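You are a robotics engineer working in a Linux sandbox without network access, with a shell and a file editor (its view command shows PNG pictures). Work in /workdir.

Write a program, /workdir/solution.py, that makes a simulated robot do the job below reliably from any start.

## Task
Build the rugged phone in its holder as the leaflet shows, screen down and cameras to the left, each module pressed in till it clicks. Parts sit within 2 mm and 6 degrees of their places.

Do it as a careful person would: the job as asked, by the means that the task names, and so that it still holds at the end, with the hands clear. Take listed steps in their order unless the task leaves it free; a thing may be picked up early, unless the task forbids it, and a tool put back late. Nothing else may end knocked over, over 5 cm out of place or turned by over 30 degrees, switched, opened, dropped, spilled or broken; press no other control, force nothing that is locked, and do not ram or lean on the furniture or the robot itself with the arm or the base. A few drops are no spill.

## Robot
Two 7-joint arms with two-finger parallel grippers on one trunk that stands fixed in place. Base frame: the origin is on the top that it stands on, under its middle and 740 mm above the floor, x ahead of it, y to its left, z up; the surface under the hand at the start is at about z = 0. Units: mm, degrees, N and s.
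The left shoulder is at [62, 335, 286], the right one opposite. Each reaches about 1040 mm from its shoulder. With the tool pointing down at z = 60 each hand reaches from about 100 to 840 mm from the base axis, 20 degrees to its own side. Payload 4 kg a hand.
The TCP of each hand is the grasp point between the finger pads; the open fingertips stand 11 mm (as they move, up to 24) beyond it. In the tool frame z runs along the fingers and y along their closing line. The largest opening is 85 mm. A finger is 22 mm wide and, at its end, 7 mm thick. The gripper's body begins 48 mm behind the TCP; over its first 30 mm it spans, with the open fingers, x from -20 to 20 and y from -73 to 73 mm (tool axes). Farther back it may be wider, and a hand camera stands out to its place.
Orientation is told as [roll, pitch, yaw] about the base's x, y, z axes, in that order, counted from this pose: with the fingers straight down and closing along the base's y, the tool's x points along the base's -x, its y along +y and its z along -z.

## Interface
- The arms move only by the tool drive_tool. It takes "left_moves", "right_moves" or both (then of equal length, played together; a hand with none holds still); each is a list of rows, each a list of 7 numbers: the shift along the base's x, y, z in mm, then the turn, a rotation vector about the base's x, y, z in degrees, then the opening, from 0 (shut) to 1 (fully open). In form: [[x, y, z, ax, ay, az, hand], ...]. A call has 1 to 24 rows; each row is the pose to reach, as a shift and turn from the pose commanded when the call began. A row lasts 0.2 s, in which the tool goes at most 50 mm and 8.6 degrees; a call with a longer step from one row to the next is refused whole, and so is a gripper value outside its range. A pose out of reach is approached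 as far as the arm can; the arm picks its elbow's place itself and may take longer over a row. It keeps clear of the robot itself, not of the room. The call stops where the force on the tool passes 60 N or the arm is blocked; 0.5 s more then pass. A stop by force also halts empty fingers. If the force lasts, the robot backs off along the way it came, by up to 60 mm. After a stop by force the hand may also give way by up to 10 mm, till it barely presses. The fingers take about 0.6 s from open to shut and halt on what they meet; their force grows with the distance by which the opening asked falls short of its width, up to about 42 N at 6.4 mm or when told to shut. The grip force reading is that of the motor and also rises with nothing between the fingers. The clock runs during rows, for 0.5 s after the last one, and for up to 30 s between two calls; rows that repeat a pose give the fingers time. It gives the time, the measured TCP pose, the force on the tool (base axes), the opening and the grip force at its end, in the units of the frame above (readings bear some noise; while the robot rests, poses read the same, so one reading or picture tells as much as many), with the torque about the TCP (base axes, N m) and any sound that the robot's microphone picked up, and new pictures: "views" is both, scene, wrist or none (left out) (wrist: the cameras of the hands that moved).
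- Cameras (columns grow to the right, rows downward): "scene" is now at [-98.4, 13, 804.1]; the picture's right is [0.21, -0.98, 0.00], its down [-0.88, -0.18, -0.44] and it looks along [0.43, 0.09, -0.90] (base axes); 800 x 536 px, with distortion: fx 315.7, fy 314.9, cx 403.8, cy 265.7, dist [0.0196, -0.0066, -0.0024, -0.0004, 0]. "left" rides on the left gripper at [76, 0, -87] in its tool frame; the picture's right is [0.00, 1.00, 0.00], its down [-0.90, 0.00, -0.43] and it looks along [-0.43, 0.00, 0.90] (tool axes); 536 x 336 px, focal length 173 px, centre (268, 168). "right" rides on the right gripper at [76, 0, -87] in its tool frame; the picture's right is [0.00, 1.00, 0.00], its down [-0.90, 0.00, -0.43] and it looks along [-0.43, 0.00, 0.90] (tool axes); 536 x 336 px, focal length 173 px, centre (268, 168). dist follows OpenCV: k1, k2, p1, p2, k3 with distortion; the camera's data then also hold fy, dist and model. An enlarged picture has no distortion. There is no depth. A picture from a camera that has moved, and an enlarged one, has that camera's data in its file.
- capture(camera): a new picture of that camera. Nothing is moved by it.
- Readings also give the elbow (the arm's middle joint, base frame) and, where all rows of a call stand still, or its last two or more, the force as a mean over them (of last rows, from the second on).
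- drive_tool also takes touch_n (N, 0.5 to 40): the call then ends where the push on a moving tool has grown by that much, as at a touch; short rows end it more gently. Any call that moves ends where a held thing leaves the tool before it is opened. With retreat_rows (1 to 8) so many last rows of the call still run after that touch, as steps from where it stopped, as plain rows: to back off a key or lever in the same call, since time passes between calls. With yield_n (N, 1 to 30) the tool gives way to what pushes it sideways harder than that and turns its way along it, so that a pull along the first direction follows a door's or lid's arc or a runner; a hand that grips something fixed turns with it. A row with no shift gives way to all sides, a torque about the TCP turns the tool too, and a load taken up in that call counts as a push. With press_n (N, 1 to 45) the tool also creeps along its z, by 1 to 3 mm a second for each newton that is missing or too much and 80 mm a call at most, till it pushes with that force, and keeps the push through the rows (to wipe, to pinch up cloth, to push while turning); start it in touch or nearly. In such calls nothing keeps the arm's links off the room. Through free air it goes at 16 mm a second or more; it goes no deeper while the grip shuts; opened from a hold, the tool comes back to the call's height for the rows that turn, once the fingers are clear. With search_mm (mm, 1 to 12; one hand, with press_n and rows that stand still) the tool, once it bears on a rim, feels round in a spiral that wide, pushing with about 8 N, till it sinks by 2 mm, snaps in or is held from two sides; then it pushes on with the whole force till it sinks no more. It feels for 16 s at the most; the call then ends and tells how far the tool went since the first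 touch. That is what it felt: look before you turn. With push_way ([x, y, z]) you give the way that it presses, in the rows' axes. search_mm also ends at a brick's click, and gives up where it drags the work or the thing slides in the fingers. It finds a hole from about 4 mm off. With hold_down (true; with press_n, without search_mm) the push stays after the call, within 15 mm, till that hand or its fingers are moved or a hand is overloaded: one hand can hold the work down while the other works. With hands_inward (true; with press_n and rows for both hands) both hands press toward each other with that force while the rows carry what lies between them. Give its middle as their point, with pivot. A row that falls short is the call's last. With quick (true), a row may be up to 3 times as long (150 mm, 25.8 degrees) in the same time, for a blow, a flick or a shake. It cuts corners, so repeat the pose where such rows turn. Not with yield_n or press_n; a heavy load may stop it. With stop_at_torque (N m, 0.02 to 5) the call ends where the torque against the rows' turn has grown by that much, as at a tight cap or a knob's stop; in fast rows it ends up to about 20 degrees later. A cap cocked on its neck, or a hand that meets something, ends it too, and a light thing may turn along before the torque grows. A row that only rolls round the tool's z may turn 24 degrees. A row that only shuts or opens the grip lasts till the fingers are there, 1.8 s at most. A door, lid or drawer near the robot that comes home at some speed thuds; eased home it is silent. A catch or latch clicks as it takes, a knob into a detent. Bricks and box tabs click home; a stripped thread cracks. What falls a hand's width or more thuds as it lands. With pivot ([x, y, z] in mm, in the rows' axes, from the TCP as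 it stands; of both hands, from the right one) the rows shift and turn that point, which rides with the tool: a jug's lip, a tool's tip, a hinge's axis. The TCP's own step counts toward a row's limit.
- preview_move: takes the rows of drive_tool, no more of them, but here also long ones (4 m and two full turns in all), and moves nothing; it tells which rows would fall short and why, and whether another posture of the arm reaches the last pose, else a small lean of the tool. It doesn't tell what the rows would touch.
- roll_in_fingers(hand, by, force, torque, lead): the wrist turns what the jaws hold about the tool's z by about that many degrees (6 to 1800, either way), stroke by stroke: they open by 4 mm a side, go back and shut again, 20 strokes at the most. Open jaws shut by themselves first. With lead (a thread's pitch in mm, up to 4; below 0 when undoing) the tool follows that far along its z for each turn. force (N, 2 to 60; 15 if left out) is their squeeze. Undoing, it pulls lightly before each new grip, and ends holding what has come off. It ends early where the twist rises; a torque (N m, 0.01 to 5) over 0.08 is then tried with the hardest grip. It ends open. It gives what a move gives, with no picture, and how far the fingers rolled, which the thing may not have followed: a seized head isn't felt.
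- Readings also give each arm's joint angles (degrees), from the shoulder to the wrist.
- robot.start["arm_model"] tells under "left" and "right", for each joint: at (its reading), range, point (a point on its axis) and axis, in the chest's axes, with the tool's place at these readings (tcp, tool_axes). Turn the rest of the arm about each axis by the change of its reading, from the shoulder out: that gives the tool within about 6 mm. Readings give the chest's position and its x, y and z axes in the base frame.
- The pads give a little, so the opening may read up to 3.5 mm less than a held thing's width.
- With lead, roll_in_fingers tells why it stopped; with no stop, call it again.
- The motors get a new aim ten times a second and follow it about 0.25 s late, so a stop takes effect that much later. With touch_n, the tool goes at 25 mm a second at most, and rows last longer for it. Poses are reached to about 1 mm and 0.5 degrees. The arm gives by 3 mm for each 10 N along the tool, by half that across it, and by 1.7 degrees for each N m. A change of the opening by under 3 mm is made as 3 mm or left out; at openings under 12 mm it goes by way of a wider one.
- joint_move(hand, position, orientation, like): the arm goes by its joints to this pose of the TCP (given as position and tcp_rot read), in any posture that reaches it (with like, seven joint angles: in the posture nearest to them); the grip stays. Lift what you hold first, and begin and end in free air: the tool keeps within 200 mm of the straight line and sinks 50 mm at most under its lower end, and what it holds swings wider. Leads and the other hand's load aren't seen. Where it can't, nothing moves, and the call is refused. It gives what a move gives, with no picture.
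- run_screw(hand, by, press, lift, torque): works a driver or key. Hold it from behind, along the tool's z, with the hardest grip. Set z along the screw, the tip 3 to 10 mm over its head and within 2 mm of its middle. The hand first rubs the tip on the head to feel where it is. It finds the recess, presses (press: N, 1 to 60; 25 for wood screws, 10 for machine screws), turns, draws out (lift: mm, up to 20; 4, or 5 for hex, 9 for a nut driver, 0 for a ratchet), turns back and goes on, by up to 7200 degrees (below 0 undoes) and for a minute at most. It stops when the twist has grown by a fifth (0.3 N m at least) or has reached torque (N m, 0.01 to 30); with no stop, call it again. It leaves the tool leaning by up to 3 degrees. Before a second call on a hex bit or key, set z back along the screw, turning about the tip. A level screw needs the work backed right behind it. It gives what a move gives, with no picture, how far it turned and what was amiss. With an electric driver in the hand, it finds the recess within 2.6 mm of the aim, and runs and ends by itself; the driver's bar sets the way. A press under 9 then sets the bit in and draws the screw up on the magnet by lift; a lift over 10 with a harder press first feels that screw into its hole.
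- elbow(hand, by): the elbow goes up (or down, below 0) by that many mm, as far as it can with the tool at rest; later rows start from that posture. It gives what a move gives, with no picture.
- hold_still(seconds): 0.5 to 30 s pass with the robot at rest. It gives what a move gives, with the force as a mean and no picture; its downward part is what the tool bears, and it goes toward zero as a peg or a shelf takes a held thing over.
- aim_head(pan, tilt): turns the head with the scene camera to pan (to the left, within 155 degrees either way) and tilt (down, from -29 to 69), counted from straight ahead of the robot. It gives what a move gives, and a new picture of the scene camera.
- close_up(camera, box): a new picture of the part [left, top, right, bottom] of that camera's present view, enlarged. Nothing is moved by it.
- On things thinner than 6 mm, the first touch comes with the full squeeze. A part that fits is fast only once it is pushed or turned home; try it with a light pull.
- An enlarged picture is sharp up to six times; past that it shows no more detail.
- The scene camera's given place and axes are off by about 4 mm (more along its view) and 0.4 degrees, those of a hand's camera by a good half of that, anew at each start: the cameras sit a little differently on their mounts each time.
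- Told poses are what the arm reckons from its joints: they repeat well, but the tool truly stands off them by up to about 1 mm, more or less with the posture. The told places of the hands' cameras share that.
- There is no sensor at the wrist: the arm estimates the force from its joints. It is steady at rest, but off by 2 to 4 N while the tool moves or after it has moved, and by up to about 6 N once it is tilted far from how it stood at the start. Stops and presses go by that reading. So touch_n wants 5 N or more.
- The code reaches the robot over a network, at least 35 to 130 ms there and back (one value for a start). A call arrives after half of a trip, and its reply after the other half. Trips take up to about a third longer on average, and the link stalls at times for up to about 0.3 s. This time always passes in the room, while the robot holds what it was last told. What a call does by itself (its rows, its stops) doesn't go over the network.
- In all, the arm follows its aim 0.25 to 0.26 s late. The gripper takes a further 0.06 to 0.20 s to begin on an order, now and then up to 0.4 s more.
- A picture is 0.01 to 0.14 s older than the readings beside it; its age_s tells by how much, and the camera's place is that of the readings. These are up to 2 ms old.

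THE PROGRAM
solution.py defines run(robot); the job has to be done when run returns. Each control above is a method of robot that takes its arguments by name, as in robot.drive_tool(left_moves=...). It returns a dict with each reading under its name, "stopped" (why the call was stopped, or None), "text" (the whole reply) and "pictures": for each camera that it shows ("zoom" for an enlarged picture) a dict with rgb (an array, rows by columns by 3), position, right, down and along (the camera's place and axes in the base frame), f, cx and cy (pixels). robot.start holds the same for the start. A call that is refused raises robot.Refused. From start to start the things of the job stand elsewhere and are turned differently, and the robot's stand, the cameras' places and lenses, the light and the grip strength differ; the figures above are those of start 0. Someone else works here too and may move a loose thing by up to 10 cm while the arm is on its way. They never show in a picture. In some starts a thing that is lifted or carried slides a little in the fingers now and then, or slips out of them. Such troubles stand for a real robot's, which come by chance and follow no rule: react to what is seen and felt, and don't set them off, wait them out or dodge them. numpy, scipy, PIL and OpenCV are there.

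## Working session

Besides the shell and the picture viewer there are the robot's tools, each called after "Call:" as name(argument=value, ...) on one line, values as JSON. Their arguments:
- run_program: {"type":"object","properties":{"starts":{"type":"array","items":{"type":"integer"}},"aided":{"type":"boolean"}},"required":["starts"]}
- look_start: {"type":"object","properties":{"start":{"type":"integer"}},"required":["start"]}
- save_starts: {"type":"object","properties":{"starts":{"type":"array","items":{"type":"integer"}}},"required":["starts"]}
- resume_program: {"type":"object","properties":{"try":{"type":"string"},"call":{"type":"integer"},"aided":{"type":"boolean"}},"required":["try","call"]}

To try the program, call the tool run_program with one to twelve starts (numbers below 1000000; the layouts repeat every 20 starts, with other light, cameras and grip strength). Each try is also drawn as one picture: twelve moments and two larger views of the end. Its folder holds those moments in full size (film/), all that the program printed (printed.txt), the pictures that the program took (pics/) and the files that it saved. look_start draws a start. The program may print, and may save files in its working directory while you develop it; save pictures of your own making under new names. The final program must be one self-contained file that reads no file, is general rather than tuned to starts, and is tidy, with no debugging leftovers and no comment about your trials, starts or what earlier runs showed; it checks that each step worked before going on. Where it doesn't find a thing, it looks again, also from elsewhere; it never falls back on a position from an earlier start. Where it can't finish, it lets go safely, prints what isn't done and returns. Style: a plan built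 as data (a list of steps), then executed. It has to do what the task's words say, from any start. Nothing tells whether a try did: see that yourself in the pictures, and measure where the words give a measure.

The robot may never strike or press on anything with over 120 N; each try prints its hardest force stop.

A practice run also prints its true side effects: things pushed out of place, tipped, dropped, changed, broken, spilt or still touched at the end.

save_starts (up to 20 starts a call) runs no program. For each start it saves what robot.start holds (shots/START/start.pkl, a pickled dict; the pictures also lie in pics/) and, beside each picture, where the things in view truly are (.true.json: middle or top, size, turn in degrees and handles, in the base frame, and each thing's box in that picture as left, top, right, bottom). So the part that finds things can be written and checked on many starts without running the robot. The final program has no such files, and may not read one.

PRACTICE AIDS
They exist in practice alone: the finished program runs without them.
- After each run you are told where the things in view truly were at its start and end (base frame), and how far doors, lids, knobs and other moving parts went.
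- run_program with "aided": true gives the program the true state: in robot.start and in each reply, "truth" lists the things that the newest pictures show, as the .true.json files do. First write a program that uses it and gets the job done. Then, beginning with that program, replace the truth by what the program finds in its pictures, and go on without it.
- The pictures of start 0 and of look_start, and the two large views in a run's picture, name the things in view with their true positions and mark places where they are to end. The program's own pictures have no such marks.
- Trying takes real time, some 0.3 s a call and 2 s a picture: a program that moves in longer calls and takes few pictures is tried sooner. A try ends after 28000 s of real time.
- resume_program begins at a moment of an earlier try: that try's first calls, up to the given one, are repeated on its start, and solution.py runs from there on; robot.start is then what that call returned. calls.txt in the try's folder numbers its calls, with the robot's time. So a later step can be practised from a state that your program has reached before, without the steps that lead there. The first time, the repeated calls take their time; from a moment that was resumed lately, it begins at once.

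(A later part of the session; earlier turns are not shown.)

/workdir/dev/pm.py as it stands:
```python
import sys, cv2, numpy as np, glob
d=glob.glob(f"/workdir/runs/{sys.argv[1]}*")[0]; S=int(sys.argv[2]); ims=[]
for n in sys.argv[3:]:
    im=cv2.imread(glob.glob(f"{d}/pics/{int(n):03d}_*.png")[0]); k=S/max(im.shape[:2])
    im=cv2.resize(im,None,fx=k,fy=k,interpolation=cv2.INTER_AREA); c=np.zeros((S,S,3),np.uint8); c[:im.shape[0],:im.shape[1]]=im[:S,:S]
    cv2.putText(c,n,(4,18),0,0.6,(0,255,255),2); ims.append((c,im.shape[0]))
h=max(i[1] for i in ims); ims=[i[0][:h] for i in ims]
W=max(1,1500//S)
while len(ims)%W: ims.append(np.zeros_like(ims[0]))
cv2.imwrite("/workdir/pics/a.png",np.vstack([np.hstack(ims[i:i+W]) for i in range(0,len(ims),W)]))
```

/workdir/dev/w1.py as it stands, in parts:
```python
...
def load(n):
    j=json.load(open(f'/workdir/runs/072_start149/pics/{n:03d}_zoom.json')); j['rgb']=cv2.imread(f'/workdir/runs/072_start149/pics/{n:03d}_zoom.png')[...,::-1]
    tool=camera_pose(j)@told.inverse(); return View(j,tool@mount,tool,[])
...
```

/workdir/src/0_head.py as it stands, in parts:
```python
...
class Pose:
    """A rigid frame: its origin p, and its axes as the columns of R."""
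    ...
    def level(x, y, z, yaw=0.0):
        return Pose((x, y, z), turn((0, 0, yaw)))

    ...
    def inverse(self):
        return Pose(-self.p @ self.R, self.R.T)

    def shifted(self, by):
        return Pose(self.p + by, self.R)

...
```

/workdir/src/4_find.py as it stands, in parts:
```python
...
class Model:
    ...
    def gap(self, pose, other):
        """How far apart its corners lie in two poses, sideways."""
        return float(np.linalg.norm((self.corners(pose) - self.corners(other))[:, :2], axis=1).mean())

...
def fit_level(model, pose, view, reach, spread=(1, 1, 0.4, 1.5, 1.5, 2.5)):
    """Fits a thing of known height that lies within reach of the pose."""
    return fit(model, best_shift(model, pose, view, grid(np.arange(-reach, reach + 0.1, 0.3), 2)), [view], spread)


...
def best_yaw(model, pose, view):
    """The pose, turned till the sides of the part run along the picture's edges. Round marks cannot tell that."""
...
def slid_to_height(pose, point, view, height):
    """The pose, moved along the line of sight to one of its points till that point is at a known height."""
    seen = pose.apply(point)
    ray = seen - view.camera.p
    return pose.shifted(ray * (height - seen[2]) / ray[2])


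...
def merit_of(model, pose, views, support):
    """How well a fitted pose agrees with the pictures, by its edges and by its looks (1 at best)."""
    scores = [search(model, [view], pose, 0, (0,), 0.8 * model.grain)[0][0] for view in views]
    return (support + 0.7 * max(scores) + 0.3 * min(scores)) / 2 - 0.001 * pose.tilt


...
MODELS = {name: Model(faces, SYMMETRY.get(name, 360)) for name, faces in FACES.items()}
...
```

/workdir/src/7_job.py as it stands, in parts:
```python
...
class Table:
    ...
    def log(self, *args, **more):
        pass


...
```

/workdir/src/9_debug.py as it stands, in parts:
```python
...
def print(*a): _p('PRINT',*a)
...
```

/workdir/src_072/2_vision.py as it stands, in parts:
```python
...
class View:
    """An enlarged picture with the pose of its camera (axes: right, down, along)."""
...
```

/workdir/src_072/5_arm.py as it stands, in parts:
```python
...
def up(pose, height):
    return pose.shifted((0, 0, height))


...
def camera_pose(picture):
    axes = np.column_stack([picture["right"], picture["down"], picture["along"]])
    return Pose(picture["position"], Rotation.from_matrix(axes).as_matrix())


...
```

Call:
run_program(starts=[160,161,162,163,164,165,166,167,168,169,170,171])

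```text
start 160: the program ran to its end; ended at 1212 s after 872 calls; force stops 0; side effects: none; picture: runs/077_start160/film.png
truly, at the start (base frame, mm): screen frame middle [247.0, -41.0, 16.0], turned -91.0 degrees; earpiece middle [254.0, 281.0, 16.0], turned -111.0 degrees; antenna block middle [302.0, 216.0, 16.0], turned -111.0 degrees; main board middle [304.0, -188.0, 16.0], turned -88.0 degrees; charge board middle [314.0, 267.0, 16.0], turned -99.0 degrees; loudspeaker middle [157.0, 144.0, 16.0], turned -102.0 degrees; copper shield middle [290.0, 165.0, 15.0], turned -106.0 degrees; card module middle [169.0, 195.0, 15.0], turned -98.0 degrees; large camera middle [241.0, 231.0, 17.0], turned -105.0 degrees; medium camera middle [193.0, 296.0, 16.0], turned -111.0 degrees; small camera middle [277.0, 115.0, 16.0], turned -103.0 degrees; phone cell middle [220.0, -189.0, 17.0], turned -90.0 degrees; charging coil middle [218.0, -265.0, 14.0], turned -87.0 degrees; red power link middle [228.0, 174.0, 17.0], turned -104.0 degrees; orange bridge ribbon middle [298.0, -292.0, 17.0], turned -91.0 degrees; green back cover middle [460.0, -107.0, 7.0], turned -91.0 degrees
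truly, at the end (base frame, mm): screen frame middle [373.0, -20.0, 23.0], turned -90.0 degrees; earpiece middle [373.0, 47.0, 27.0], turned -90.0 degrees; antenna block middle [391.0, 47.0, 27.0], turned -90.0 degrees; main board middle [373.0, 15.0, 27.0], turned -90.0 degrees; charge board middle [386.0, -79.0, 27.0], turned -91.0 degrees; copper shield middle [390.0, 11.0, 28.0], turned -90.0 degrees; large camera middle [356.0, 31.0, 29.0], turned -89.0 degrees; small camera middle [389.0, 31.0, 29.0], turned -89.0 degrees; phone cell middle [373.0, -38.0, 28.0], turned -90.0 degrees; orange bridge ribbon middle [385.0, -39.0, 29.0], turned -90.0 degrees; green back cover middle [373.0, -20.0, 31.0], turned -90.0 degrees; camera window middle [373.0, 31.0, 38.0], turned -90.0 degrees; fingerprint reader middle [373.0, 4.0, 38.0], turned -105.0 degrees; orange finger grip middle [373.0, -48.0, 38.0], turned -90.0 degrees

start 161: the program ran to its end; ended at 1227 s after 859 calls; force stops 0; side effects: none; picture: runs/077_start161/film.png
truly, at the start (base frame, mm): screen frame middle [240.0, 130.0, 16.0], turned -67.0 degrees; earpiece middle [274.0, 520.0, 16.0], turned -108.0 degrees; antenna block middle [324.0, 457.0, 16.0], turned -108.0 degrees; main board middle [349.0, -25.0, 16.0], turned -95.0 degrees; charge board middle [334.0, 508.0, 16.0], turned -97.0 degrees; loudspeaker middle [183.0, 379.0, 16.0], turned -100.0 degrees; copper shield middle [314.0, 406.0, 15.0], turned -103.0 degrees; card module middle [193.0, 430.0, 15.0], turned -96.0 degrees; large camera middle [264.0, 469.0, 17.0], turned -102.0 degrees; small camera middle [304.0, 355.0, 16.0], turned -101.0 degrees; phone cell middle [265.0, -17.0, 17.0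], turned -96.0 degrees; charging coil middle [254.0, -92.0, 14.0], turned -93.0 degrees; red power link middle [252.0, 412.0, 17.0], turned -102.0 degrees; orange bridge ribbon middle [331.0, -128.0, 17.0], turned -97.0 degrees; green back cover middle [464.0, 255.0, 7.0], turned -73.0 degrees; camera window middle [262.0, -155.0, 15.0], turned -91.0 degrees
truly, at the end (base frame, mm): screen frame middle [373.0, 180.0, 23.0], turned -90.0 degrees; antenna block middle [391.0, 248.0, 27.0], turned -90.0 degrees; charge board middle [386.0, 122.0, 27.0], turned -89.0 degrees; copper shield middle [390.0, 212.0, 28.0], turned -92.0 degrees; small camera middle [389.0, 231.0, 29.0], turned -89.0 degrees; green back cover middle [373.0, 180.0, 31.0], turned -90.0 degrees; camera window middle [373.0, 231.0, 38.0], turned -90.0 degrees; fingerprint reader middle [373.0, 204.0, 38.0], turned -103.0 degrees; orange finger grip middle [373.0, 152.0, 38.0], turned -90.0 degrees

start 162: the program ran to its end; ended at 1527 s after 974 calls; force stops 0; side effects: none; picture: runs/077_start162/film.png
truly, at the start (base frame, mm): screen frame middle [247.0, -31.0, 16.0], turned -104.0 degrees; earpiece middle [244.0, 287.0, 16.0], turned -79.0 degrees; main board middle [296.0, -245.0, 16.0], turned -88.0 degrees; charge board middle [303.0, 306.0, 16.0], turned -67.0 degrees; loudspeaker middle [234.0, 119.0, 16.0], turned -70.0 degrees; copper shield middle [336.0, 207.0, 15.0], turned -74.0 degrees; card module middle [218.0, 168.0, 15.0], turned -66.0 degrees; large camera middle [261.0, 237.0, 17.0], turned -73.0 degrees; medium camera middle [185.0, 267.0, 16.0], turned -79.0 degrees; small camera middle [352.0, 158.0, 16.0], turned -71.0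 degrees; phone cell middle [212.0, -247.0, 17.0], turned -89.0 degrees; charging coil middle [210.0, -323.0, 14.0], turned -86.0 degrees; red power link middle [279.0, 182.0, 17.0], turned -72.0 degrees; orange bridge ribbon middle [291.0, -349.0, 17.0], turned -90.0 degrees; green back cover middle [475.0, -76.0, 7.0], turned -108.0 degrees; camera window middle [226.0, -385.0, 15.0], turned -84.0 degrees
truly, at the end (base frame, mm): screen frame middle [373.0, -20.0, 23.0], turned -90.0 degrees; copper shield middle [390.0, 11.0, 28.0], turned -90.0 degrees; small camera middle [389.0, 31.0, 29.0], turned -90.0 degrees; green back cover middle [373.0, -20.0, 31.0], turned -90.0 degrees; camera window middle [373.0, 31.0, 38.0], turned -90.0 degrees; fingerprint reader middle [373.0, 4.0, 38.0], turned -73.0 degrees; orange finger grip middle [373.0, -48.0, 38.0], turned -90.0 degrees
large camera: the right arm did not finish a move: stopped in row 19 (right hand): the held thing left the tool; the commanded pose is now the measured one
bridge ribbon: the left arm did not finish a move: stopped in row 18 (left hand): the held thing left the tool; the commanded pose is now the measured one
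bridge ribbon: it is not where it was seen

start 163: the program ran to its end; ended at 1234 s after 864 calls; force stops 0; side effects: none; picture: runs/077_start163/film.png
truly, at the start (base frame, mm): screen frame middle [186.0, 244.0, 16.0], turned -81.0 degrees; earpiece middle [363.0, 535.0, 16.0], turned -89.0 degrees; antenna block middle [432.0, 492.0, 16.0], turned -89.0 degrees; main board middle [290.0, -32.0, 16.0], turned -118.0 degrees; charge board middle [424.0, 544.0, 16.0], turned -77.0 degrees; loudspeaker middle [324.0, 371.0, 16.0], turned -80.0 degrees; copper shield middle [439.0, 441.0, 15.0], turned -84.0 degrees; card module middle [317.0, 423.0, 15.0], turned -76.0 degrees; large camera middle [371.0, 483.0, 17.0], turned -83.0 degrees; medium camera middle [302.0, 526.0, 16.0], turned -89.0 degrees; small camera middle [447.0, 389.0, 16.0], turned -81.0 degrees; phone cell middle [216.0, 9.0, 17.0], turned -120.0 degrees; charging coil middle [176.0, -55.0, 14.0], turned -117.0 degrees; red power link middle [379.0, 426.0, 17.0], turned -82.0 degrees; orange bridge ribbon middle [232.0, -119.0, 17.0], turned -121.0 degrees; green back cover middle [430.0, 211.0, 7.0], turned -96.0 degrees
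truly, at the end (base frame, mm): screen frame middle [323.0, 180.0, 23.0], turned -90.0 degrees; earpiece middle [323.0, 247.0, 27.0], turned -90.0 degrees; antenna block middle [341.0, 247.0, 27.0], turned -90.0 degrees; charge board middle [336.0, 121.0, 27.0], turned -89.0 degrees; copper shield middle [340.0, 211.0, 28.0], turned -90.0 degrees; large camera middle [306.0, 230.0, 29.0], turned -90.0 degrees; small camera middle [339.0, 231.0, 29.0], turned -93.0 degrees; red power link middle [310.0, 190.0, 29.0], turned -90.0 degrees; green back cover middle [323.0, 180.0, 31.0], turned -90.0 degrees; camera window middle [323.0, 231.0, 38.0], turned -90.0 degrees; fingerprint reader middle [323.0, 204.0, 38.0], turned -78.0 degrees; orange finger grip middle [323.0, 152.0, 38.0], turned -90.0 degrees

start 164: the program ran to its end; ended at 1340 s after 892 calls; force stops 0; side effects: none; picture: runs/077_start164/film.png
truly, at the start (base frame, mm): screen frame middle [220.0, -3.0, 16.0], turned -95.0 degrees; earpiece middle [348.0, 335.0, 16.0], turned -112.0 degrees; antenna block middle [395.0, 268.0, 16.0], turned -112.0 degrees; main board middle [367.0, -212.0, 16.0], turned -116.0 degrees; charge board middle [408.0, 319.0, 16.0], turned -101.0 degrees; loudspeaker middle [248.0, 200.0, 16.0], turned -104.0 degrees; copper shield middle [381.0, 218.0, 15.0], turned -107.0 degrees; card module middle [261.0, 250.0, 15.0], turned -100.0 degrees; large camera middle [335.0, 284.0, 17.0], turned -106.0 degrees; medium camera middle [288.0, 351.0, 16.0], turned -112.0 degrees; small camera middle [368.0, 168.0, 16.0], turned -105.0 degrees; phone cell middle [292.0, -174.0, 17.0], turned -117.0 degrees; charging coil middle [255.0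, -240.0, 14.0], turned -115.0 degrees; red power link middle [320.0, 228.0, 17.0], turned -105.0 degrees; orange bridge ribbon middle [314.0, -301.0, 17.0], turned -119.0 degrees; green back cover middle [469.0, 32.0, 7.0], turned -81.0 degrees
truly, at the end (base frame, mm): screen frame middle [373.0, 30.0, 23.0], turned -90.0 degrees; earpiece middle [373.0, 97.0, 27.0], turned -90.0 degrees; antenna block middle [391.0, 97.0, 27.0], turned -90.0 degrees; main board middle [373.0, 65.0, 27.0], turned -90.0 degrees; charge board middle [386.0, -29.0, 27.0], turned -91.0 degrees; copper shield middle [390.0, 61.0, 28.0], turned -90.0 degrees; large camera middle [356.0, 81.0, 29.0], turned -90.0 degrees; small camera middle [389.0, 81.0, 29.0], turned -89.0 degrees; red power link middle [359.0, 40.0, 29.0], turned -90.0 degrees; green back cover middle [373.0, 30.0, 31.0], turned -90.0 degrees; camera window middle [373.0, 81.0, 38.0], turned -90.0 degrees; fingerprint reader middle [373.0, 54.0, 38.0], turned -84.0 degrees; orange finger grip middle [373.0, 2.0, 38.0], turned -90.0 degrees
back cover: it is not where it was seen

start 165: the program ran to its end; ended at 1323 s after 905 calls; force stops 0; side effects: none; picture: runs/077_start165/film.png
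truly, at the start (base frame, mm): screen frame middle [228.0, -21.0, 16.0], turned -74.0 degrees; vibration coin motor middle [350.0, 256.0, 15.0], turned -80.0 degrees; earpiece middle [397.0, 321.0, 16.0], turned -83.0 degrees; antenna block middle [470.0, 286.0, 16.0], turned -83.0 degrees; main board middle [301.0, -248.0, 16.0], turned -77.0 degrees; charge board middle [457.0, 337.0, 16.0], turned -71.0 degrees; loudspeaker middle [375.0, 155.0, 16.0], turned -74.0 degrees; copper shield middle [483.0, 236.0, 15.0], turned -78.0 degrees; card module middle [362.0, 205.0, 15.0], turned -70.0 degrees; large camera middle [410.0, 271.0, 17.0], turned -77.0 degrees; medium camera middle [337.0, 306.0, 16.0], turned -83.0 degrees; small camera middle [495.0, 186.0, 16.0], turned -75.0 degrees; phone cell middle [219.0, -265.0, 17.0], turned -79.0 degrees; charging coil middle [231.0, -340.0, 14.0], turned -76.0 degrees; red power link middle [424.0, 215.0, 17.0], turned -76.0 degrees; orange bridge ribbon middle [315.0, -351.0, 17.0], turned -80.0 degrees
truly, at the end (base frame, mm): screen frame middle [373.0, -20.0, 23.0], turned -90.0 degrees; vibration coin motor middle [355.0, 48.0, 26.0], turned -74.0 degrees; earpiece middle [373.0, 48.0, 27.0], turned -90.0 degrees; antenna block middle [391.0, 48.0, 27.0], turned -90.0 degrees; charge board middle [386.0, -78.0, 27.0], turned -90.0 degrees; loudspeaker middle [360.0, -78.0, 27.0], turned -90.0 degrees; copper shield middle [391.0, 12.0, 28.0], turned -97.0 degrees; card module middle [356.0, 12.0, 28.0], turned -90.0 degrees; large camera middle [356.0, 31.0, 29.0], turned -88.0 degrees; medium camera middle [373.0, 31.0, 29.0], turned -90.0 degrees; red power link middle [359.0, -9.0, 29.0], turned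 -90.0 degrees; green back cover middle [373.0, -20.0, 31.0], turned -90.0 degrees; camera window middle [373.0, 31.0, 38.0], turned -90.0 degrees; fingerprint reader middle [373.0, 4.0, 38.0], turned -82.0 degrees; orange finger grip middle [373.0, -48.0, 38.0], turned -90.0 degrees
cell: the left arm did not finish a move: stopped in row 15 (left hand): the held thing left the tool; the commanded pose is now the measured one

start 166: the program ran to its end; ended at 1252 s after 894 calls; force stops 0; side effects: none; picture: runs/077_start166/film.png
truly, at the start (base frame, mm): screen frame middle [209.0, -41.0, 16.0], turned -108.0 degrees; earpiece middle [245.0, 315.0, 16.0], turned -73.0 degrees; antenna block middle [323.0, 293.0, 16.0], turned -73.0 degrees; main board middle [363.0, -236.0, 16.0], turned -85.0 degrees; charge board middle [302.0, 340.0, 16.0], turned -61.0 degrees; loudspeaker middle [253.0, 147.0, 16.0], turned -64.0 degrees; copper shield middle [345.0, 246.0, 15.0], turned -68.0 degrees; card module middle [232.0, 194.0, 15.0], turned -60.0 degrees; large camera middle [267.0, 267.0, 17.0], turned -67.0 degrees; medium camera middle [189.0, 289.0, 16.0], turned -73.0 degrees; small camera middle [366.0, 198.0, 16.0], turned -65.0 degrees; phone cell middle [279.0, -242.0, 17.0], turned -87.0 degrees; charging coil middle [280.0, -318.0, 14.0], turned -84.0 degrees; red power link middle [291.0, 215.0, 17.0], turned -66.0 degrees; orange bridge ribbon middle [362.0, -340.0, 17.0], turned -88.0 degrees; green back cover middle [462.0, 15.0, 7.0], turned -83.0 degrees
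truly, at the end (base frame, mm): screen frame middle [373.0, -20.0, 23.0], turned -90.0 degrees; antenna block middle [391.0, 48.0, 27.0], turned -90.0 degrees; main board middle [373.0, 16.0, 27.0], turned -90.0 degrees; charge board middle [386.0, -78.0, 27.0], turned -88.0 degrees; loudspeaker middle [360.0, -78.0, 27.0], turned -90.0 degrees; copper shield middle [390.0, 12.0, 28.0], turned -90.0 degrees; large camera middle [356.0, 31.0, 29.0], turned -89.0 degrees; small camera middle [389.0, 31.0, 29.0], turned -90.0 degrees; phone cell middle [373.0, -38.0, 28.0], turned -90.0 degrees; charging coil middle [363.0, -44.0, 32.0], turned -90.0 degrees; red power link middle [359.0, -9.0, 29.0], turned -90.0 degrees; orange bridge ribbon middle [385.0, -38.0, 29.0], turned -90.0 degrees; green back cover middle [373.0, -20.0, 31.0], turned -90.0 degrees; camera window middle [373.0, 31.0, 38.0], turned -90.0 degrees; fingerprint reader middle [373.0, 4.0, 38.0], turned -80.0 degrees; orange finger grip middle [373.0, -48.0, 38.0], turned -90.0 degrees

start 167: the program ran to its end; ended at 1284 s after 884 calls; force stops 0; side effects: none; picture: runs/077_start167/film.png
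truly, at the start (base frame, mm): screen frame middle [212.0, 200.0, 16.0], turned -64.0 degrees; vibration coin motor middle [224.0, 504.0, 15.0], turned -124.0 degrees; earpiece middle [304.0, 519.0, 16.0], turned -126.0 degrees; antenna block middle [332.0, 444.0, 16.0], turned -126.0 degrees; main board middle [232.0, -20.0, 16.0], turned -77.0 degrees; charge board middle [358.0, 489.0, 16.0], turned -115.0 degrees; loudspeaker middle [173.0, 413.0, 16.0], turned -118.0 degrees; copper shield middle [307.0, 398.0, 15.0], turned -121.0 degrees; card module middle [199.0, 459.0, 15.0], turned -114.0 degrees; large camera middle [278.0, 474.0, 17.0], turned -120.0 degrees; medium camera middle [249.0, 549.0, 16.0], turned -127.0 degrees; small camera middle [282.0, 353.0, 16.0], turned -119.0 degrees; phone cell middle [150.0, -38.0, 17.0], turned -79.0 degrees; charging coil middle [162.0, -113.0, 14.0], turned -76.0 degrees; red power link middle [250.0, 423.0, 17.0], turned -120.0 degrees; orange bridge ribbon middle [246.0, -124.0, 17.0], turned -80.0 degrees
truly, at the end (base frame, mm): screen frame middle [373.0, 180.0, 23.0], turned -90.0 degrees; earpiece middle [373.0, 248.0, 27.0], turned -90.0 degrees; antenna block middle [391.0, 248.0, 27.0], turned -90.0 degrees; charge board middle [386.0, 122.0, 27.0], turned -89.0 degrees; copper shield middle [390.0, 212.0, 28.0], turned -90.0 degrees; large camera middle [356.0, 231.0, 29.0], turned -89.0 degrees; medium camera middle [373.0, 231.0, 29.0], turned -90.0 degrees; small camera middle [389.0, 231.0, 29.0], turned -90.0 degrees; red power link middle [359.0, 191.0, 29.0], turned -90.0 degrees; green back cover middle [373.0, 180.0, 31.0], turned -90.0 degrees; camera window middle [373.0, 231.0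, 38.0], turned -90.0 degrees; fingerprint reader middle [373.0, 204.0, 38.0], turned -122.0 degrees; orange finger grip middle [373.0, 152.0, 38.0], turned -90.0 degrees

start 168: the program ran to its end; ended at 1258 s after 888 calls; force stops 0; side effects: none; picture: runs/077_start168/film.png
truly, at the start (base frame, mm): screen frame middle [214.0, -9.0, 16.0], turned -104.0 degrees; vibration coin motor middle [285.0, 269.0, 15.0], turned -120.0 degrees; earpiece middle [364.0, 289.0, 16.0], turned -123.0 degrees; antenna block middle [397.0, 216.0, 16.0], turned -123.0 degrees; main board middle [286.0, -206.0, 16.0], turned -66.0 degrees; charge board middle [420.0, 262.0, 16.0], turned -111.0 degrees; loudspeaker middle [240.0, 176.0, 16.0], turned -114.0 degrees; copper shield middle [375.0, 169.0, 15.0], turned -118.0 degrees; card module middle [263.0, 223.0, 15.0], turned -110.0 degrees; large camera middle [341.0, 242.0, 17.0], turned -117.0 degrees; medium camera middle [308.0, 316.0, 16.0], turned -123.0 degrees; small camera middle [352.0, 122.0, 16.0], turned -115.0 degrees; phone cell middle [209.0, -239.0, 17.0], turned -68.0 degrees; charging coil middle [235.0, -311.0, 14.0], turned -65.0 degrees; red power link middle [316.0, 190.0, 17.0], turned -116.0 degrees; orange bridge ribbon middle [319.0, -305.0, 17.0], turned -69.0 degrees
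truly, at the end (base frame, mm): screen frame middle [373.0, -20.0, 23.0], turned -90.0 degrees; vibration coin motor middle [355.0, 48.0, 26.0], turned -105.0 degrees; earpiece middle [373.0, 48.0, 27.0], turned -90.0 degrees; antenna block middle [391.0, 48.0, 27.0], turned -90.0 degrees; main board middle [373.0, 16.0, 27.0], turned -90.0 degrees; charge board middle [386.0, -78.0, 27.0], turned -89.0 degrees; loudspeaker middle [360.0, -78.0, 27.0], turned -90.0 degrees; copper shield middle [390.0, 12.0, 28.0], turned -90.0 degrees; card module middle [356.0, 12.0, 28.0], turned -90.0 degrees; large camera middle [356.0, 31.0, 29.0], turned -90.0 degrees; medium camera middle [373.0, 31.0, 29.0], turned -91.0 degrees; small camera middle [389.0, 31.0, 29.0], turned -90.0 degrees; red power link middle [359.0, -9.0, 29.0], turned -90.0 degrees; orange bridge ribbon middle [385.0, -38.0, 29.0], turned -90.0 degrees; green back cover middle [373.0, -20.0, 31.0], turned -90.0 degrees; camera window middle [373.0, 31.0, 38.0], turned -90.0 degrees

start 169: the program ran to its end; ended at 1327 s after 865 calls; force stops 0; side effects: none; picture: runs/077_start169/film.png
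truly, at the start (base frame, mm): screen frame middle [138.0, -111.0, 16.0], turned -17.0 degrees; earpiece middle [82.0, 192.0, 16.0], turned -50.0 degrees; main board middle [382.0, -242.0, 16.0], turned -83.0 degrees; charge board middle [124.0, 237.0, 16.0], turned -38.0 degrees; loudspeaker middle [156.0, 41.0, 16.0], turned -41.0 degrees; copper shield middle [201.0, 167.0, 15.0], turned -44.0 degrees; card module middle [117.0, 76.0, 15.0], turned -37.0 degrees; large camera middle [121.0, 156.0, 17.0], turned -44.0 degrees; medium camera middle [40.0, 146.0, 16.0], turned -50.0 degrees; phone cell middle [298.0, -250.0, 17.0], turned -85.0 degrees; charging coil middle [302.0, -326.0, 14.0], turned -82.0 degrees; red power link middle [163.0, 117.0, 17.0], turned -43.0 degrees; orange bridge ribbon middle [385.0, -346.0, 17.0], turned -86.0 degrees; green back cover middle [350.0, 35.0, 7.0], turned -55.0 degrees; camera window middle [322.0, -387.0, 15.0], turned -80.0 degrees; orange finger grip middle [436.0, -341.0, 15.0], turned -83.0 degrees
truly, at the end (base frame, mm): screen frame middle [278.0, -33.0, 23.0], turned -45.0 degrees; main board middle [253.0, -8.0, 27.0], turned -45.0 degrees; phone cell middle [291.0, -46.0, 28.0], turned -45.0 degrees; orange bridge ribbon middle [299.0, -37.0, 29.0], turned -45.0 degrees; green back cover middle [278.0, -33.0, 31.0], turned -45.0 degrees; camera window middle [242.0, 3.0, 38.0], turned -45.0 degrees; fingerprint reader middle [261.0, -16.0, 38.0], turned -44.0 degrees; orange finger grip middle [298.0, -53.0, 38.0], turned -45.0 degrees

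start 170: the program ran to its end; ended at 1560 s after 1017 calls; force stops 0; side effects: none; picture: runs/077_start170/film.png
truly, at the start (base frame, mm): screen frame middle [252.0, -71.0, 16.0], turned -70.0 degrees; earpiece middle [277.0, 326.0, 16.0], turned -74.0 degrees; antenna block middle [354.0, 303.0, 16.0], turned -74.0 degrees; main board middle [365.0, -260.0, 16.0], turned -84.0 degrees; charge board middle [334.0, 350.0, 16.0], turned -63.0 degrees; loudspeaker middle [281.0, 158.0, 16.0], turned -65.0 degrees; copper shield middle [375.0, 255.0, 15.0], turned -69.0 degrees; card module middle [261.0, 206.0, 15.0], turned -61.0 degrees; large camera middle [297.0, 278.0, 17.0], turned -68.0 degrees; medium camera middle [220.0, 302.0, 16.0], turned -74.0 degrees; small camera middle [395.0, 207.0, 16.0], turned -66.0 degrees; phone cell middle [282.0, -268.0, 17.0], turned -86.0 degrees; charging coil middle [284.0, -344.0, 14.0], turned -83.0 degrees; red power link middle [320.0, 225.0, 17.0], turned -67.0 degrees; orange bridge ribbon middle [366.0, -365.0, 17.0], turned -87.0 degrees; green back cover middle [473.0, 0.0, 7.0], turned -86.0 degrees
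truly, at the end (base frame, mm): screen frame middle [373.0, -20.0, 23.0], turned -90.0 degrees; earpiece middle [373.0, 48.0, 27.0], turned -89.0 degrees; antenna block middle [391.0, 48.0, 27.0], turned -89.0 degrees; main board middle [373.0, 16.0, 27.0], turned -90.0 degrees; charge board middle [386.0, -78.0, 27.0], turned -89.0 degrees; loudspeaker middle [360.0, -78.0, 27.0], turned -90.0 degrees; copper shield middle [390.0, 12.0, 28.0], turned -90.0 degrees; large camera middle [356.0, 31.0, 29.0], turned -89.0 degrees; small camera middle [389.0, 31.0, 29.0], turned -90.0 degrees; phone cell middle [373.0, -38.0, 28.0], turned -90.0 degrees; charging coil middle [363.0, -44.0, 32.0], turned -90.0 degrees; red power link middle [359.0, -9.0, 29.0], turned -90.0 degrees; orange bridge ribbon middle [385.0, -38.0, 29.0], turned -90.0 degrees; green back cover middle [373.0, -20.0, 31.0], turned -90.0 degrees; camera window middle [373.0, 31.0, 38.0], turned -90.0 degrees; fingerprint reader middle [373.0, 4.0, 38.0], turned -69.0 degrees
charging coil: the left arm did not finish a move: stopped in row 16 (left hand): the held thing left the tool; the commanded pose is now the measured one
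back cover: the right arm did not finish a move: stopped in row 14 (right hand): the held thing left the tool; the commanded pose is now the measured one
camera window: the right arm did not finish a move: stopped in row 16 (right hand): the held thing left the tool; the commanded pose is now the measured one
camera window: it cannot be made out between the fingers

start 171: the program ran to its end; ended at 1249 s after 877 calls; force stops 0; side effects: none; picture: runs/077_start171/film.png
truly, at the start (base frame, mm): screen frame middle [231.0, -71.0, 16.0], turned -102.0 degrees; earpiece middle [240.0, 326.0, 16.0], turned -65.0 degrees; antenna block middle [320.0, 316.0, 16.0], turned -64.0 degrees; main board middle [286.0, -242.0, 16.0], turned -74.0 degrees; charge board middle [292.0, 359.0, 16.0], turned -53.0 degrees; loudspeaker middle [272.0, 161.0, 16.0], turned -56.0 degrees; copper shield middle [348.0, 272.0, 15.0], turned -59.0 degrees; card module middle [244.0, 205.0, 15.0], turned -52.0 degrees; large camera middle [268.0, 282.0, 17.0], turned -58.0 degrees; medium camera middle [188.0, 292.0, 16.0], turned -65.0 degrees; small camera middle [376.0, 228.0, 16.0], turned -57.0 degrees; phone cell middle [205.0, -263.0, 17.0], turned -76.0 degrees; charging coil middle [220.0, -338.0, 14.0], turned -73.0 degrees; red power link middle [299.0, 233.0, 17.0], turned -58.0 degrees; orange bridge ribbon middle [304.0, -344.0, 17.0], turned -77.0 degrees; green back cover middle [469.0, -35.0, 7.0], turned -91.0 degrees
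truly, at the end (base frame, mm): screen frame middle [373.0, -20.0, 23.0], turned -90.0 degrees; earpiece middle [373.0, 48.0, 27.0], turned -91.0 degrees; main board middle [373.0, 16.0, 27.0], turned -90.0 degrees; charge board middle [386.0, -78.0, 27.0], turned -90.0 degrees; loudspeaker middle [360.0, -78.0, 27.0], turned -90.0 degrees; copper shield middle [390.0, 12.0, 28.0], turned -90.0 degrees; card module middle [356.0, 12.0, 28.0], turned -91.0 degrees; large camera middle [356.0, 31.0, 29.0], turned -89.0 degrees; medium camera middle [373.0, 31.0, 29.0], turned -90.0 degrees; phone cell middle [373.0, -38.0, 28.0], turned -90.0 degrees; charging coil middle [363.0, -44.0, 32.0], turned -90.0 degrees; red power link middle [359.0, -9.0, 29.0], turned -90.0 degrees; orange bridge ribbon middle [386.0, -38.0, 29.0], turned -90.0 degrees; green back cover middle [373.0, -20.0, 31.0], turned -90.0 degrees; camera window middle [373.0, 31.0, 38.0], turned -90.0 degrees; fingerprint reader middle [373.0, 4.0, 38.0], turned -59.0 degrees
```

```bash
cd /workdir && python - <<'E'
import glob,json,numpy as np
for f in sorted(glob.glob('runs/077_start165/pics/*_zoom.json'),key=lambda f:int(f.split('/')[-1].split('_')[0])):
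    j=json.load(open(f)); n=int(f.split('/')[-1].split('_')[0])
    if 400<n<560:
        p=np.array(j['position']); R=np.c_[j['right'],j['down'],j['along']]; d=R@np.array([(268-j['cx'])/j['f'],(168-j['cy'])/j['f'],1]); q=p+d*(28-p[2])/d[2]
        print(n,p.round(),q[:2].round(),round(j['f']),end=' | ')
E
```

```text
409 [362.  12. 151.] [391. -33.] 279 | 412 [303.  12. 145.] [369. -27.] 372 | 417 [388. 266. 141.] [472. 237.] 1036 | 420 [396. 222. 132.] [471. 235.] 1035 | 430 [293.  12. 126.] [405.  11.] 1036 | 435 [293.  10. 117.] [393.  11.] 1036 | 438 [293.  10. 133.] [390.  11.] 1036 | 450 [337.  32. 126.] [396. -27.] 265 | 453 [281.  32. 121.] [365. -33.] 334 | 459 [380. 208. 117.] [480. 186.] 1036 | 462 [387. 184. 109.] [480. 186.] 1035 | 471 [275.  32. 104.] [413.  31.] 1036 | 479 [275.  32.  98.] [396.  31.] 1036 | 483 [275.  32. 114.] [390.  31.] 1036 | 494 [403.  31. 164.] [376. -25.] 400 | 497 [449.  31. 157.] [377. -25.] 444 | 502 [366. 308. 154.] [340. 307.] 1036 | 505 [412. 313. 146.] [345. 309.] 1035 | 517 [448.  32. 155.] [364.  33.] 1036 | 524 [447.  32. 143.] [372.  32.] 1036 | 527 [447.  32. 159.] [374.  32.] 1036 | 536 [386.  30. 164.] [376. -26.] 374 | 539 [431.  31. 158.] [376. -25.] 421 | 544 [439. 277. 155.] [412. 272.] 1036 | 547 [483. 287. 147.] [417. 274.] 1036 | 556 [431.  32. 156.] [347.  33.] 1036 | 
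```

```bash
cd /workdir && python dev/pm.py 077_start165 750 420 430 435 438 483 527; grep -n '"shield"' -A3 src/3_parts.py; grep -n "SYMMETRY" -A3 src/3_parts.py
```

```text
137:    "shield": [Face(0, 0, 3.85, 13.9, 11.9, COPPER, 3.85, 1),
138-               *[disc(4 * end, 3 * side, 4.1, 1.15, BLACK) for end in SIGNS for side in SIGNS]],
139-    "small": camera_faces(9, 5, DARK),
140-    "medium": camera_faces(11, 5.5, GOLD),
--
161:SYMMETRY = {"holder": 180, "antenna": 180, "earpiece": 180, "speaker": 180, "card": 180, "shield": 180,
162-            "ribbon": 180, "coil": 180, "grip": 180, "window": 180, "small": 90, "medium": 90, "large": 90,
163-            "motor": 1, "reader": 1}
164-
161:SYMMETRY = {"holder": 180, "antenna": 180, "earpiece": 180, "speaker": 180, "card": 180, "shield": 180,
162-            "ribbon": 180, "coil": 180, "grip": 180, "window": 180, "small": 90, "medium": 90, "large": 90,
163-            "motor": 1, "reader": 1}
164-
```

View /workdir/pics/a.png

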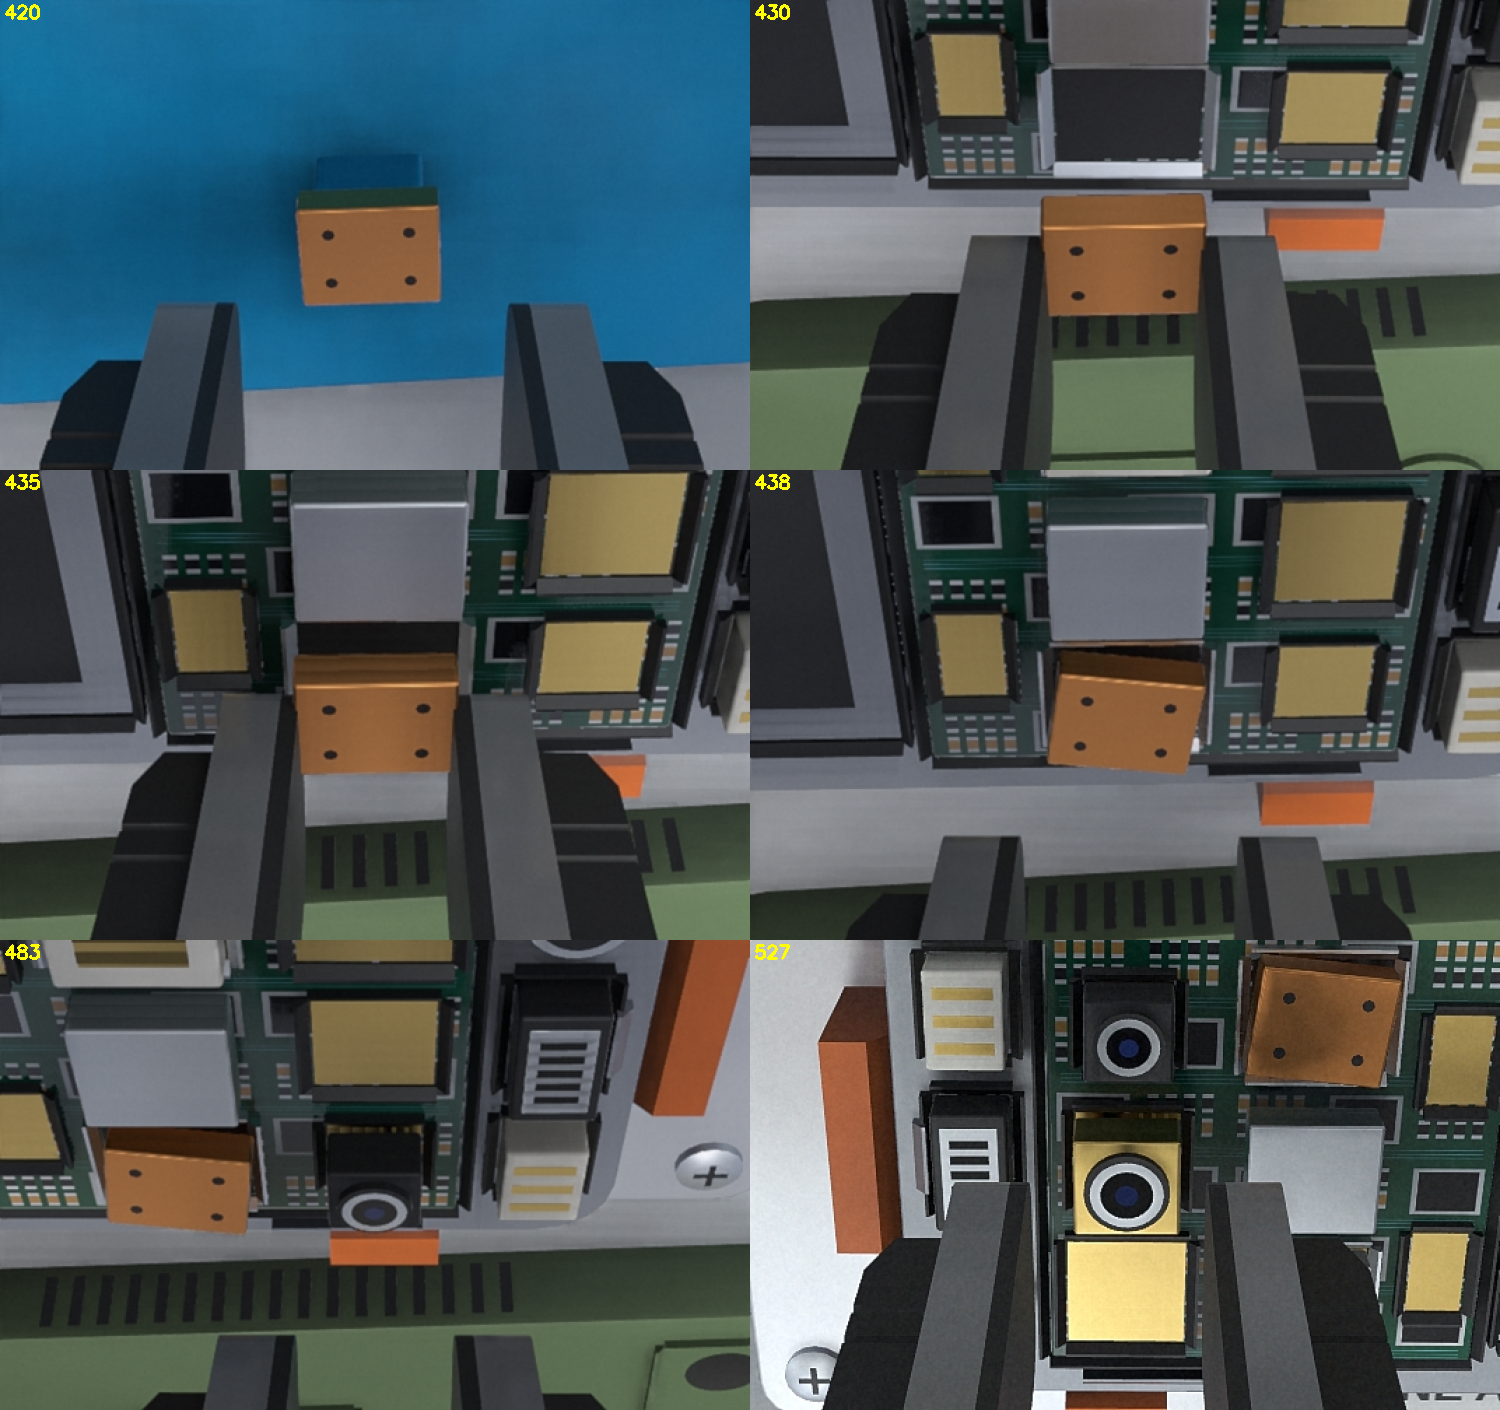

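```bash
cd /workdir/dev && cat > w7.py <<'E'
from lib import *
import json
for _f in sorted(glob.glob("/workdir/src/[5-7]_*.py")): exec(compile(open(_f).read(),_f,"exec"))
j=json.load(open('/workdir/runs/077_start165/pics/438_zoom.json')); j['rgb']=cv2.imread('/workdir/runs/077_start165/pics/438_zoom.png')[...,::-1]
v=View(j,camera_pose(j))
b,s=max((fit_level(MODELS['board'],Pose.level(373,16,z,-90),v,6,(2,2,2,.3,.3,.5)) for z in (20,22,24,26,28)),key=lambda r:r[1]); print(b.p,b.yaw,b.tilt,s)
model=MODELS['shield']; middle=(0,0,model.level)
for d in ((0,0,0),(.3,0,0),(-.3,0,0),(0,.3,0),(0,-.3,0),(0,0,.5),(0,0,-.5),(.15,.15,0)):
    seat=(Pose.level(*b.p,b.yaw)@Pose((4,17,2))).shifted(d); resting=up(seat,1)
    pose,support=fit_level(model,resting,v,4.5,(1,1,0.4,2,2,3))
    p2=best_yaw(model,slid_to_height(pose,middle,v,resting.p[2]+model.level),v)
    print((seat.inverse()@p2).p,round(pose.yaw-seat.yaw,1),round(p2.yaw-seat.yaw,1),round(support,2),round(merit_of(model,p2,[v],support),2),round(model.gap(p2,seat),2))
E
python w7.py; cd ..; awk '$3!="s"||1' runs/077_start165/calls.txt | grep -n close_up | awk -F: '{print $2}' | awk '$1>345 && $1<400' | tr '\n' ';'; ls runs/077_start165/pics | grep -c png; ls runs/077_start165/pics | grep png | sort -n | awk '{n++; if ($1 ~ /^438/) print n}'; grep close_up runs/077_start165/calls.txt | awk 'NR>=78&&NR<=86{print NR+3,$0}'
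```

```text
[372.36  15.55  24.87] -90.31697538304064 0.14554788325045817 0.7697368421052632
[ 0.21 -0.06  1.  ] -7.2 -8.0 0.91 0.9 1.29
[ 0.21 -0.36  1.  ] -7.2 -8.0 0.91 0.9 1.31
[0.2  0.24 1.  ] -7.2 -8.0 0.91 0.9 1.29
[ 0.51 -0.06  1.  ] -7.2 -8.0 0.91 0.9 1.34
[-0.09 -0.06  1.  ] -7.2 -8.0 0.91 0.9 1.27
[ 0.23 -0.56  1.  ] -7.7 -7.7 0.98 0.94 1.3
[0.19 0.43 1.  ] -7.5 -7.5 1.0 0.95 1.25
[ 0.66 -0.11  1.01] 0.2 -0.6 0.48 0.62 0.84
347 526.2 s close_up;354 535.6 s close_up;357 539.0 s close_up;368 559.9 s close_up;371 562.7 s close_up;376 571.2 s close_up;379 573.9 s close_up;388 590.4 s close_up;393 595.9 s close_up;396 599.2 s close_up;166
83
81 388 590.4 s close_up
82 393 595.9 s close_up
83 396 599.2 s close_up
84 408 612.9 s close_up
85 411 615.6 s close_up
86 416 622.4 s close_up
87 419 625.6 s close_up
88 428 641.5 s close_up
89 436 653.0 s close_up
```

```bash
cd /workdir && sed -n 388,409p runs/077_start165/calls.txt | tr '\n' ';'; echo; grep -h "HEARD snap" runs/0[4-7]*/log.txt | sed 's/call [0-9]*//' | sort | uniq -c; cat > dev/w8.py <<'E'
import glob,re,numpy as np,collections
S=collections.defaultdict(list)
for f in sorted(glob.glob('/workdir/runs/0*/log.txt')):
    run=f.split('/')[3]
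    if run[:3] not in ('046','048','051','055','061','065','071'): continue
    for l in open(f):
        m=re.match(r'\d+ (\w+) seated \w .* s=(\S+) \[.*\| \S+ \S+ (\S+)\]',l)
        if m: S[m[1]].append((float(m[2]),float(m[3])))
for k,v in S.items():
    v=np.array(v); print(k.ljust(9),len(v),'support',np.sort(v[:,0])[:6],'med',np.median(v[:,0]),'yaw',np.sort(abs(v[:,1]))[-6:])
E
python dev/w8.py
```

```text
388 590.4 s close_up;389 591.5 s drive_tool;390 592.5 s drive_tool;391 593.9 s drive_tool;392 595.8 s drive_tool;393 595.9 s close_up;394 597.7 s drive_tool;395 599.1 s drive_tool;396 599.2 s close_up;397 600.6 s drive_tool;398 601.6 s drive_tool;399 602.6 s drive_tool;400 603.5 s drive_tool;401 604.5 s drive_tool;402 605.5 s drive_tool;403 606.5 s drive_tool;404 607.5 s drive_tool;405 609.6 s drive_tool;406 611.5 s drive_tool;407 612.8 s drive_tool;408 612.9 s close_up;409 614.1 s drive_tool;
      2 HEARD snap  ['run', '<lambda>', '_co', 'drive']
      4 HEARD snap  ['stroke', 'go', 'follow', 'drive']
frame     135 support [0.94 0.95 0.95 0.95 0.95 0.95] med 0.98 yaw [0.2 0.3 0.3 0.3 0.3 0.3]
antenna   83 support [0.75 0.77 0.77 0.79 0.83 0.83] med 0.9 yaw [1.2 1.2 1.3 1.3 1.3 1.4]
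earpiece  84 support [0.29 0.68 0.74 0.79 0.8  0.81] med 0.92 yaw [1.4 1.4 1.5 1.5 2.4 5.1]
motor     83 support [0.96 0.96 0.98 0.98 0.98 0.98] med 1.0 yaw [0.5 0.5 0.5 0.5 0.5 0.5]
board     83 support [0.71 0.73 0.73 0.73 0.73 0.74] med 0.85 yaw [1.  1.1 1.1 1.2 1.2 1.2]
speaker   81 support [0.8  0.83 0.84 0.85 0.85 0.86] med 0.9 yaw [0.9 0.9 0.9 0.9 1.1 1.2]
charge    91 support [0.39 0.42 0.51 0.61 0.62 0.66] med 0.88 yaw [2.5 2.7 2.8 3.1 3.3 4.6]
card      79 support [0.88 0.88 0.89 0.89 0.91 0.92] med 0.99 yaw [1.3 1.4 1.4 1.9 2.3 7.1]
shield    83 support [0.82 0.83 0.85 0.85 0.86 0.86] med 0.91 yaw [1.4 1.4 1.7 1.8 5.7 5.9]
small     93 support [0.72 0.79 0.81 0.82 0.82 0.82] med 0.9 yaw [4.2 4.6 4.6 4.7 4.7 7.4]
medium    119 support [0.73 0.78 0.81 0.84 0.84 0.84] med 0.95 yaw [5.7 5.7 5.8 6.5 7.6 9.5]
large     80 support [0.91 0.92 0.93 0.94 0.94 0.94] med 0.98 yaw [2.6 2.8 3.1 3.2 4.9 5.5]
cell      87 support [0.63 0.65 0.65 0.67 0.67 0.68] med 0.77 yaw [1.2 1.3 1.4 1.4 1.4 1.9]
ribbon    79 support [0.81 0.9  0.9  0.93 0.93 0.93] med 0.98 yaw [0.4 0.4 0.4 0.4 0.4 1. ]
link      81 support [0.36 0.83 0.84 0.84 0.88 0.88] med 1.0 yaw [ 1.2  1.4  1.4  1.8  3.5 11.3]
coil      82 support [0.3  0.82 0.83 0.83 0.86 0.87] med 0.93 yaw [1.8 1.8 2.  2.5 3.3 3.8]
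cover     78 support [0.77 0.8  0.8  0.82 0.83 0.83] med 0.89 yaw [0.2 0.2 0.2 0.2 0.3 0.3]
grip      84 support [0.83 0.84 0.85 0.85 0.85 0.86] med 0.98 yaw [0.8 1.1 1.1 1.1 1.1 1.2]
reader    78 support [0.95 0.97 0.97 0.97 0.97 0.98] med 1.0 yaw [0.5 0.5 0.5 0.5 0.5 0.5]
window    79 support [0.88 0.9  0.91 0.91 0.93 0.94] med 0.97 yaw [0.4 0.5 0.8 0.8 1.2 3.4]
```

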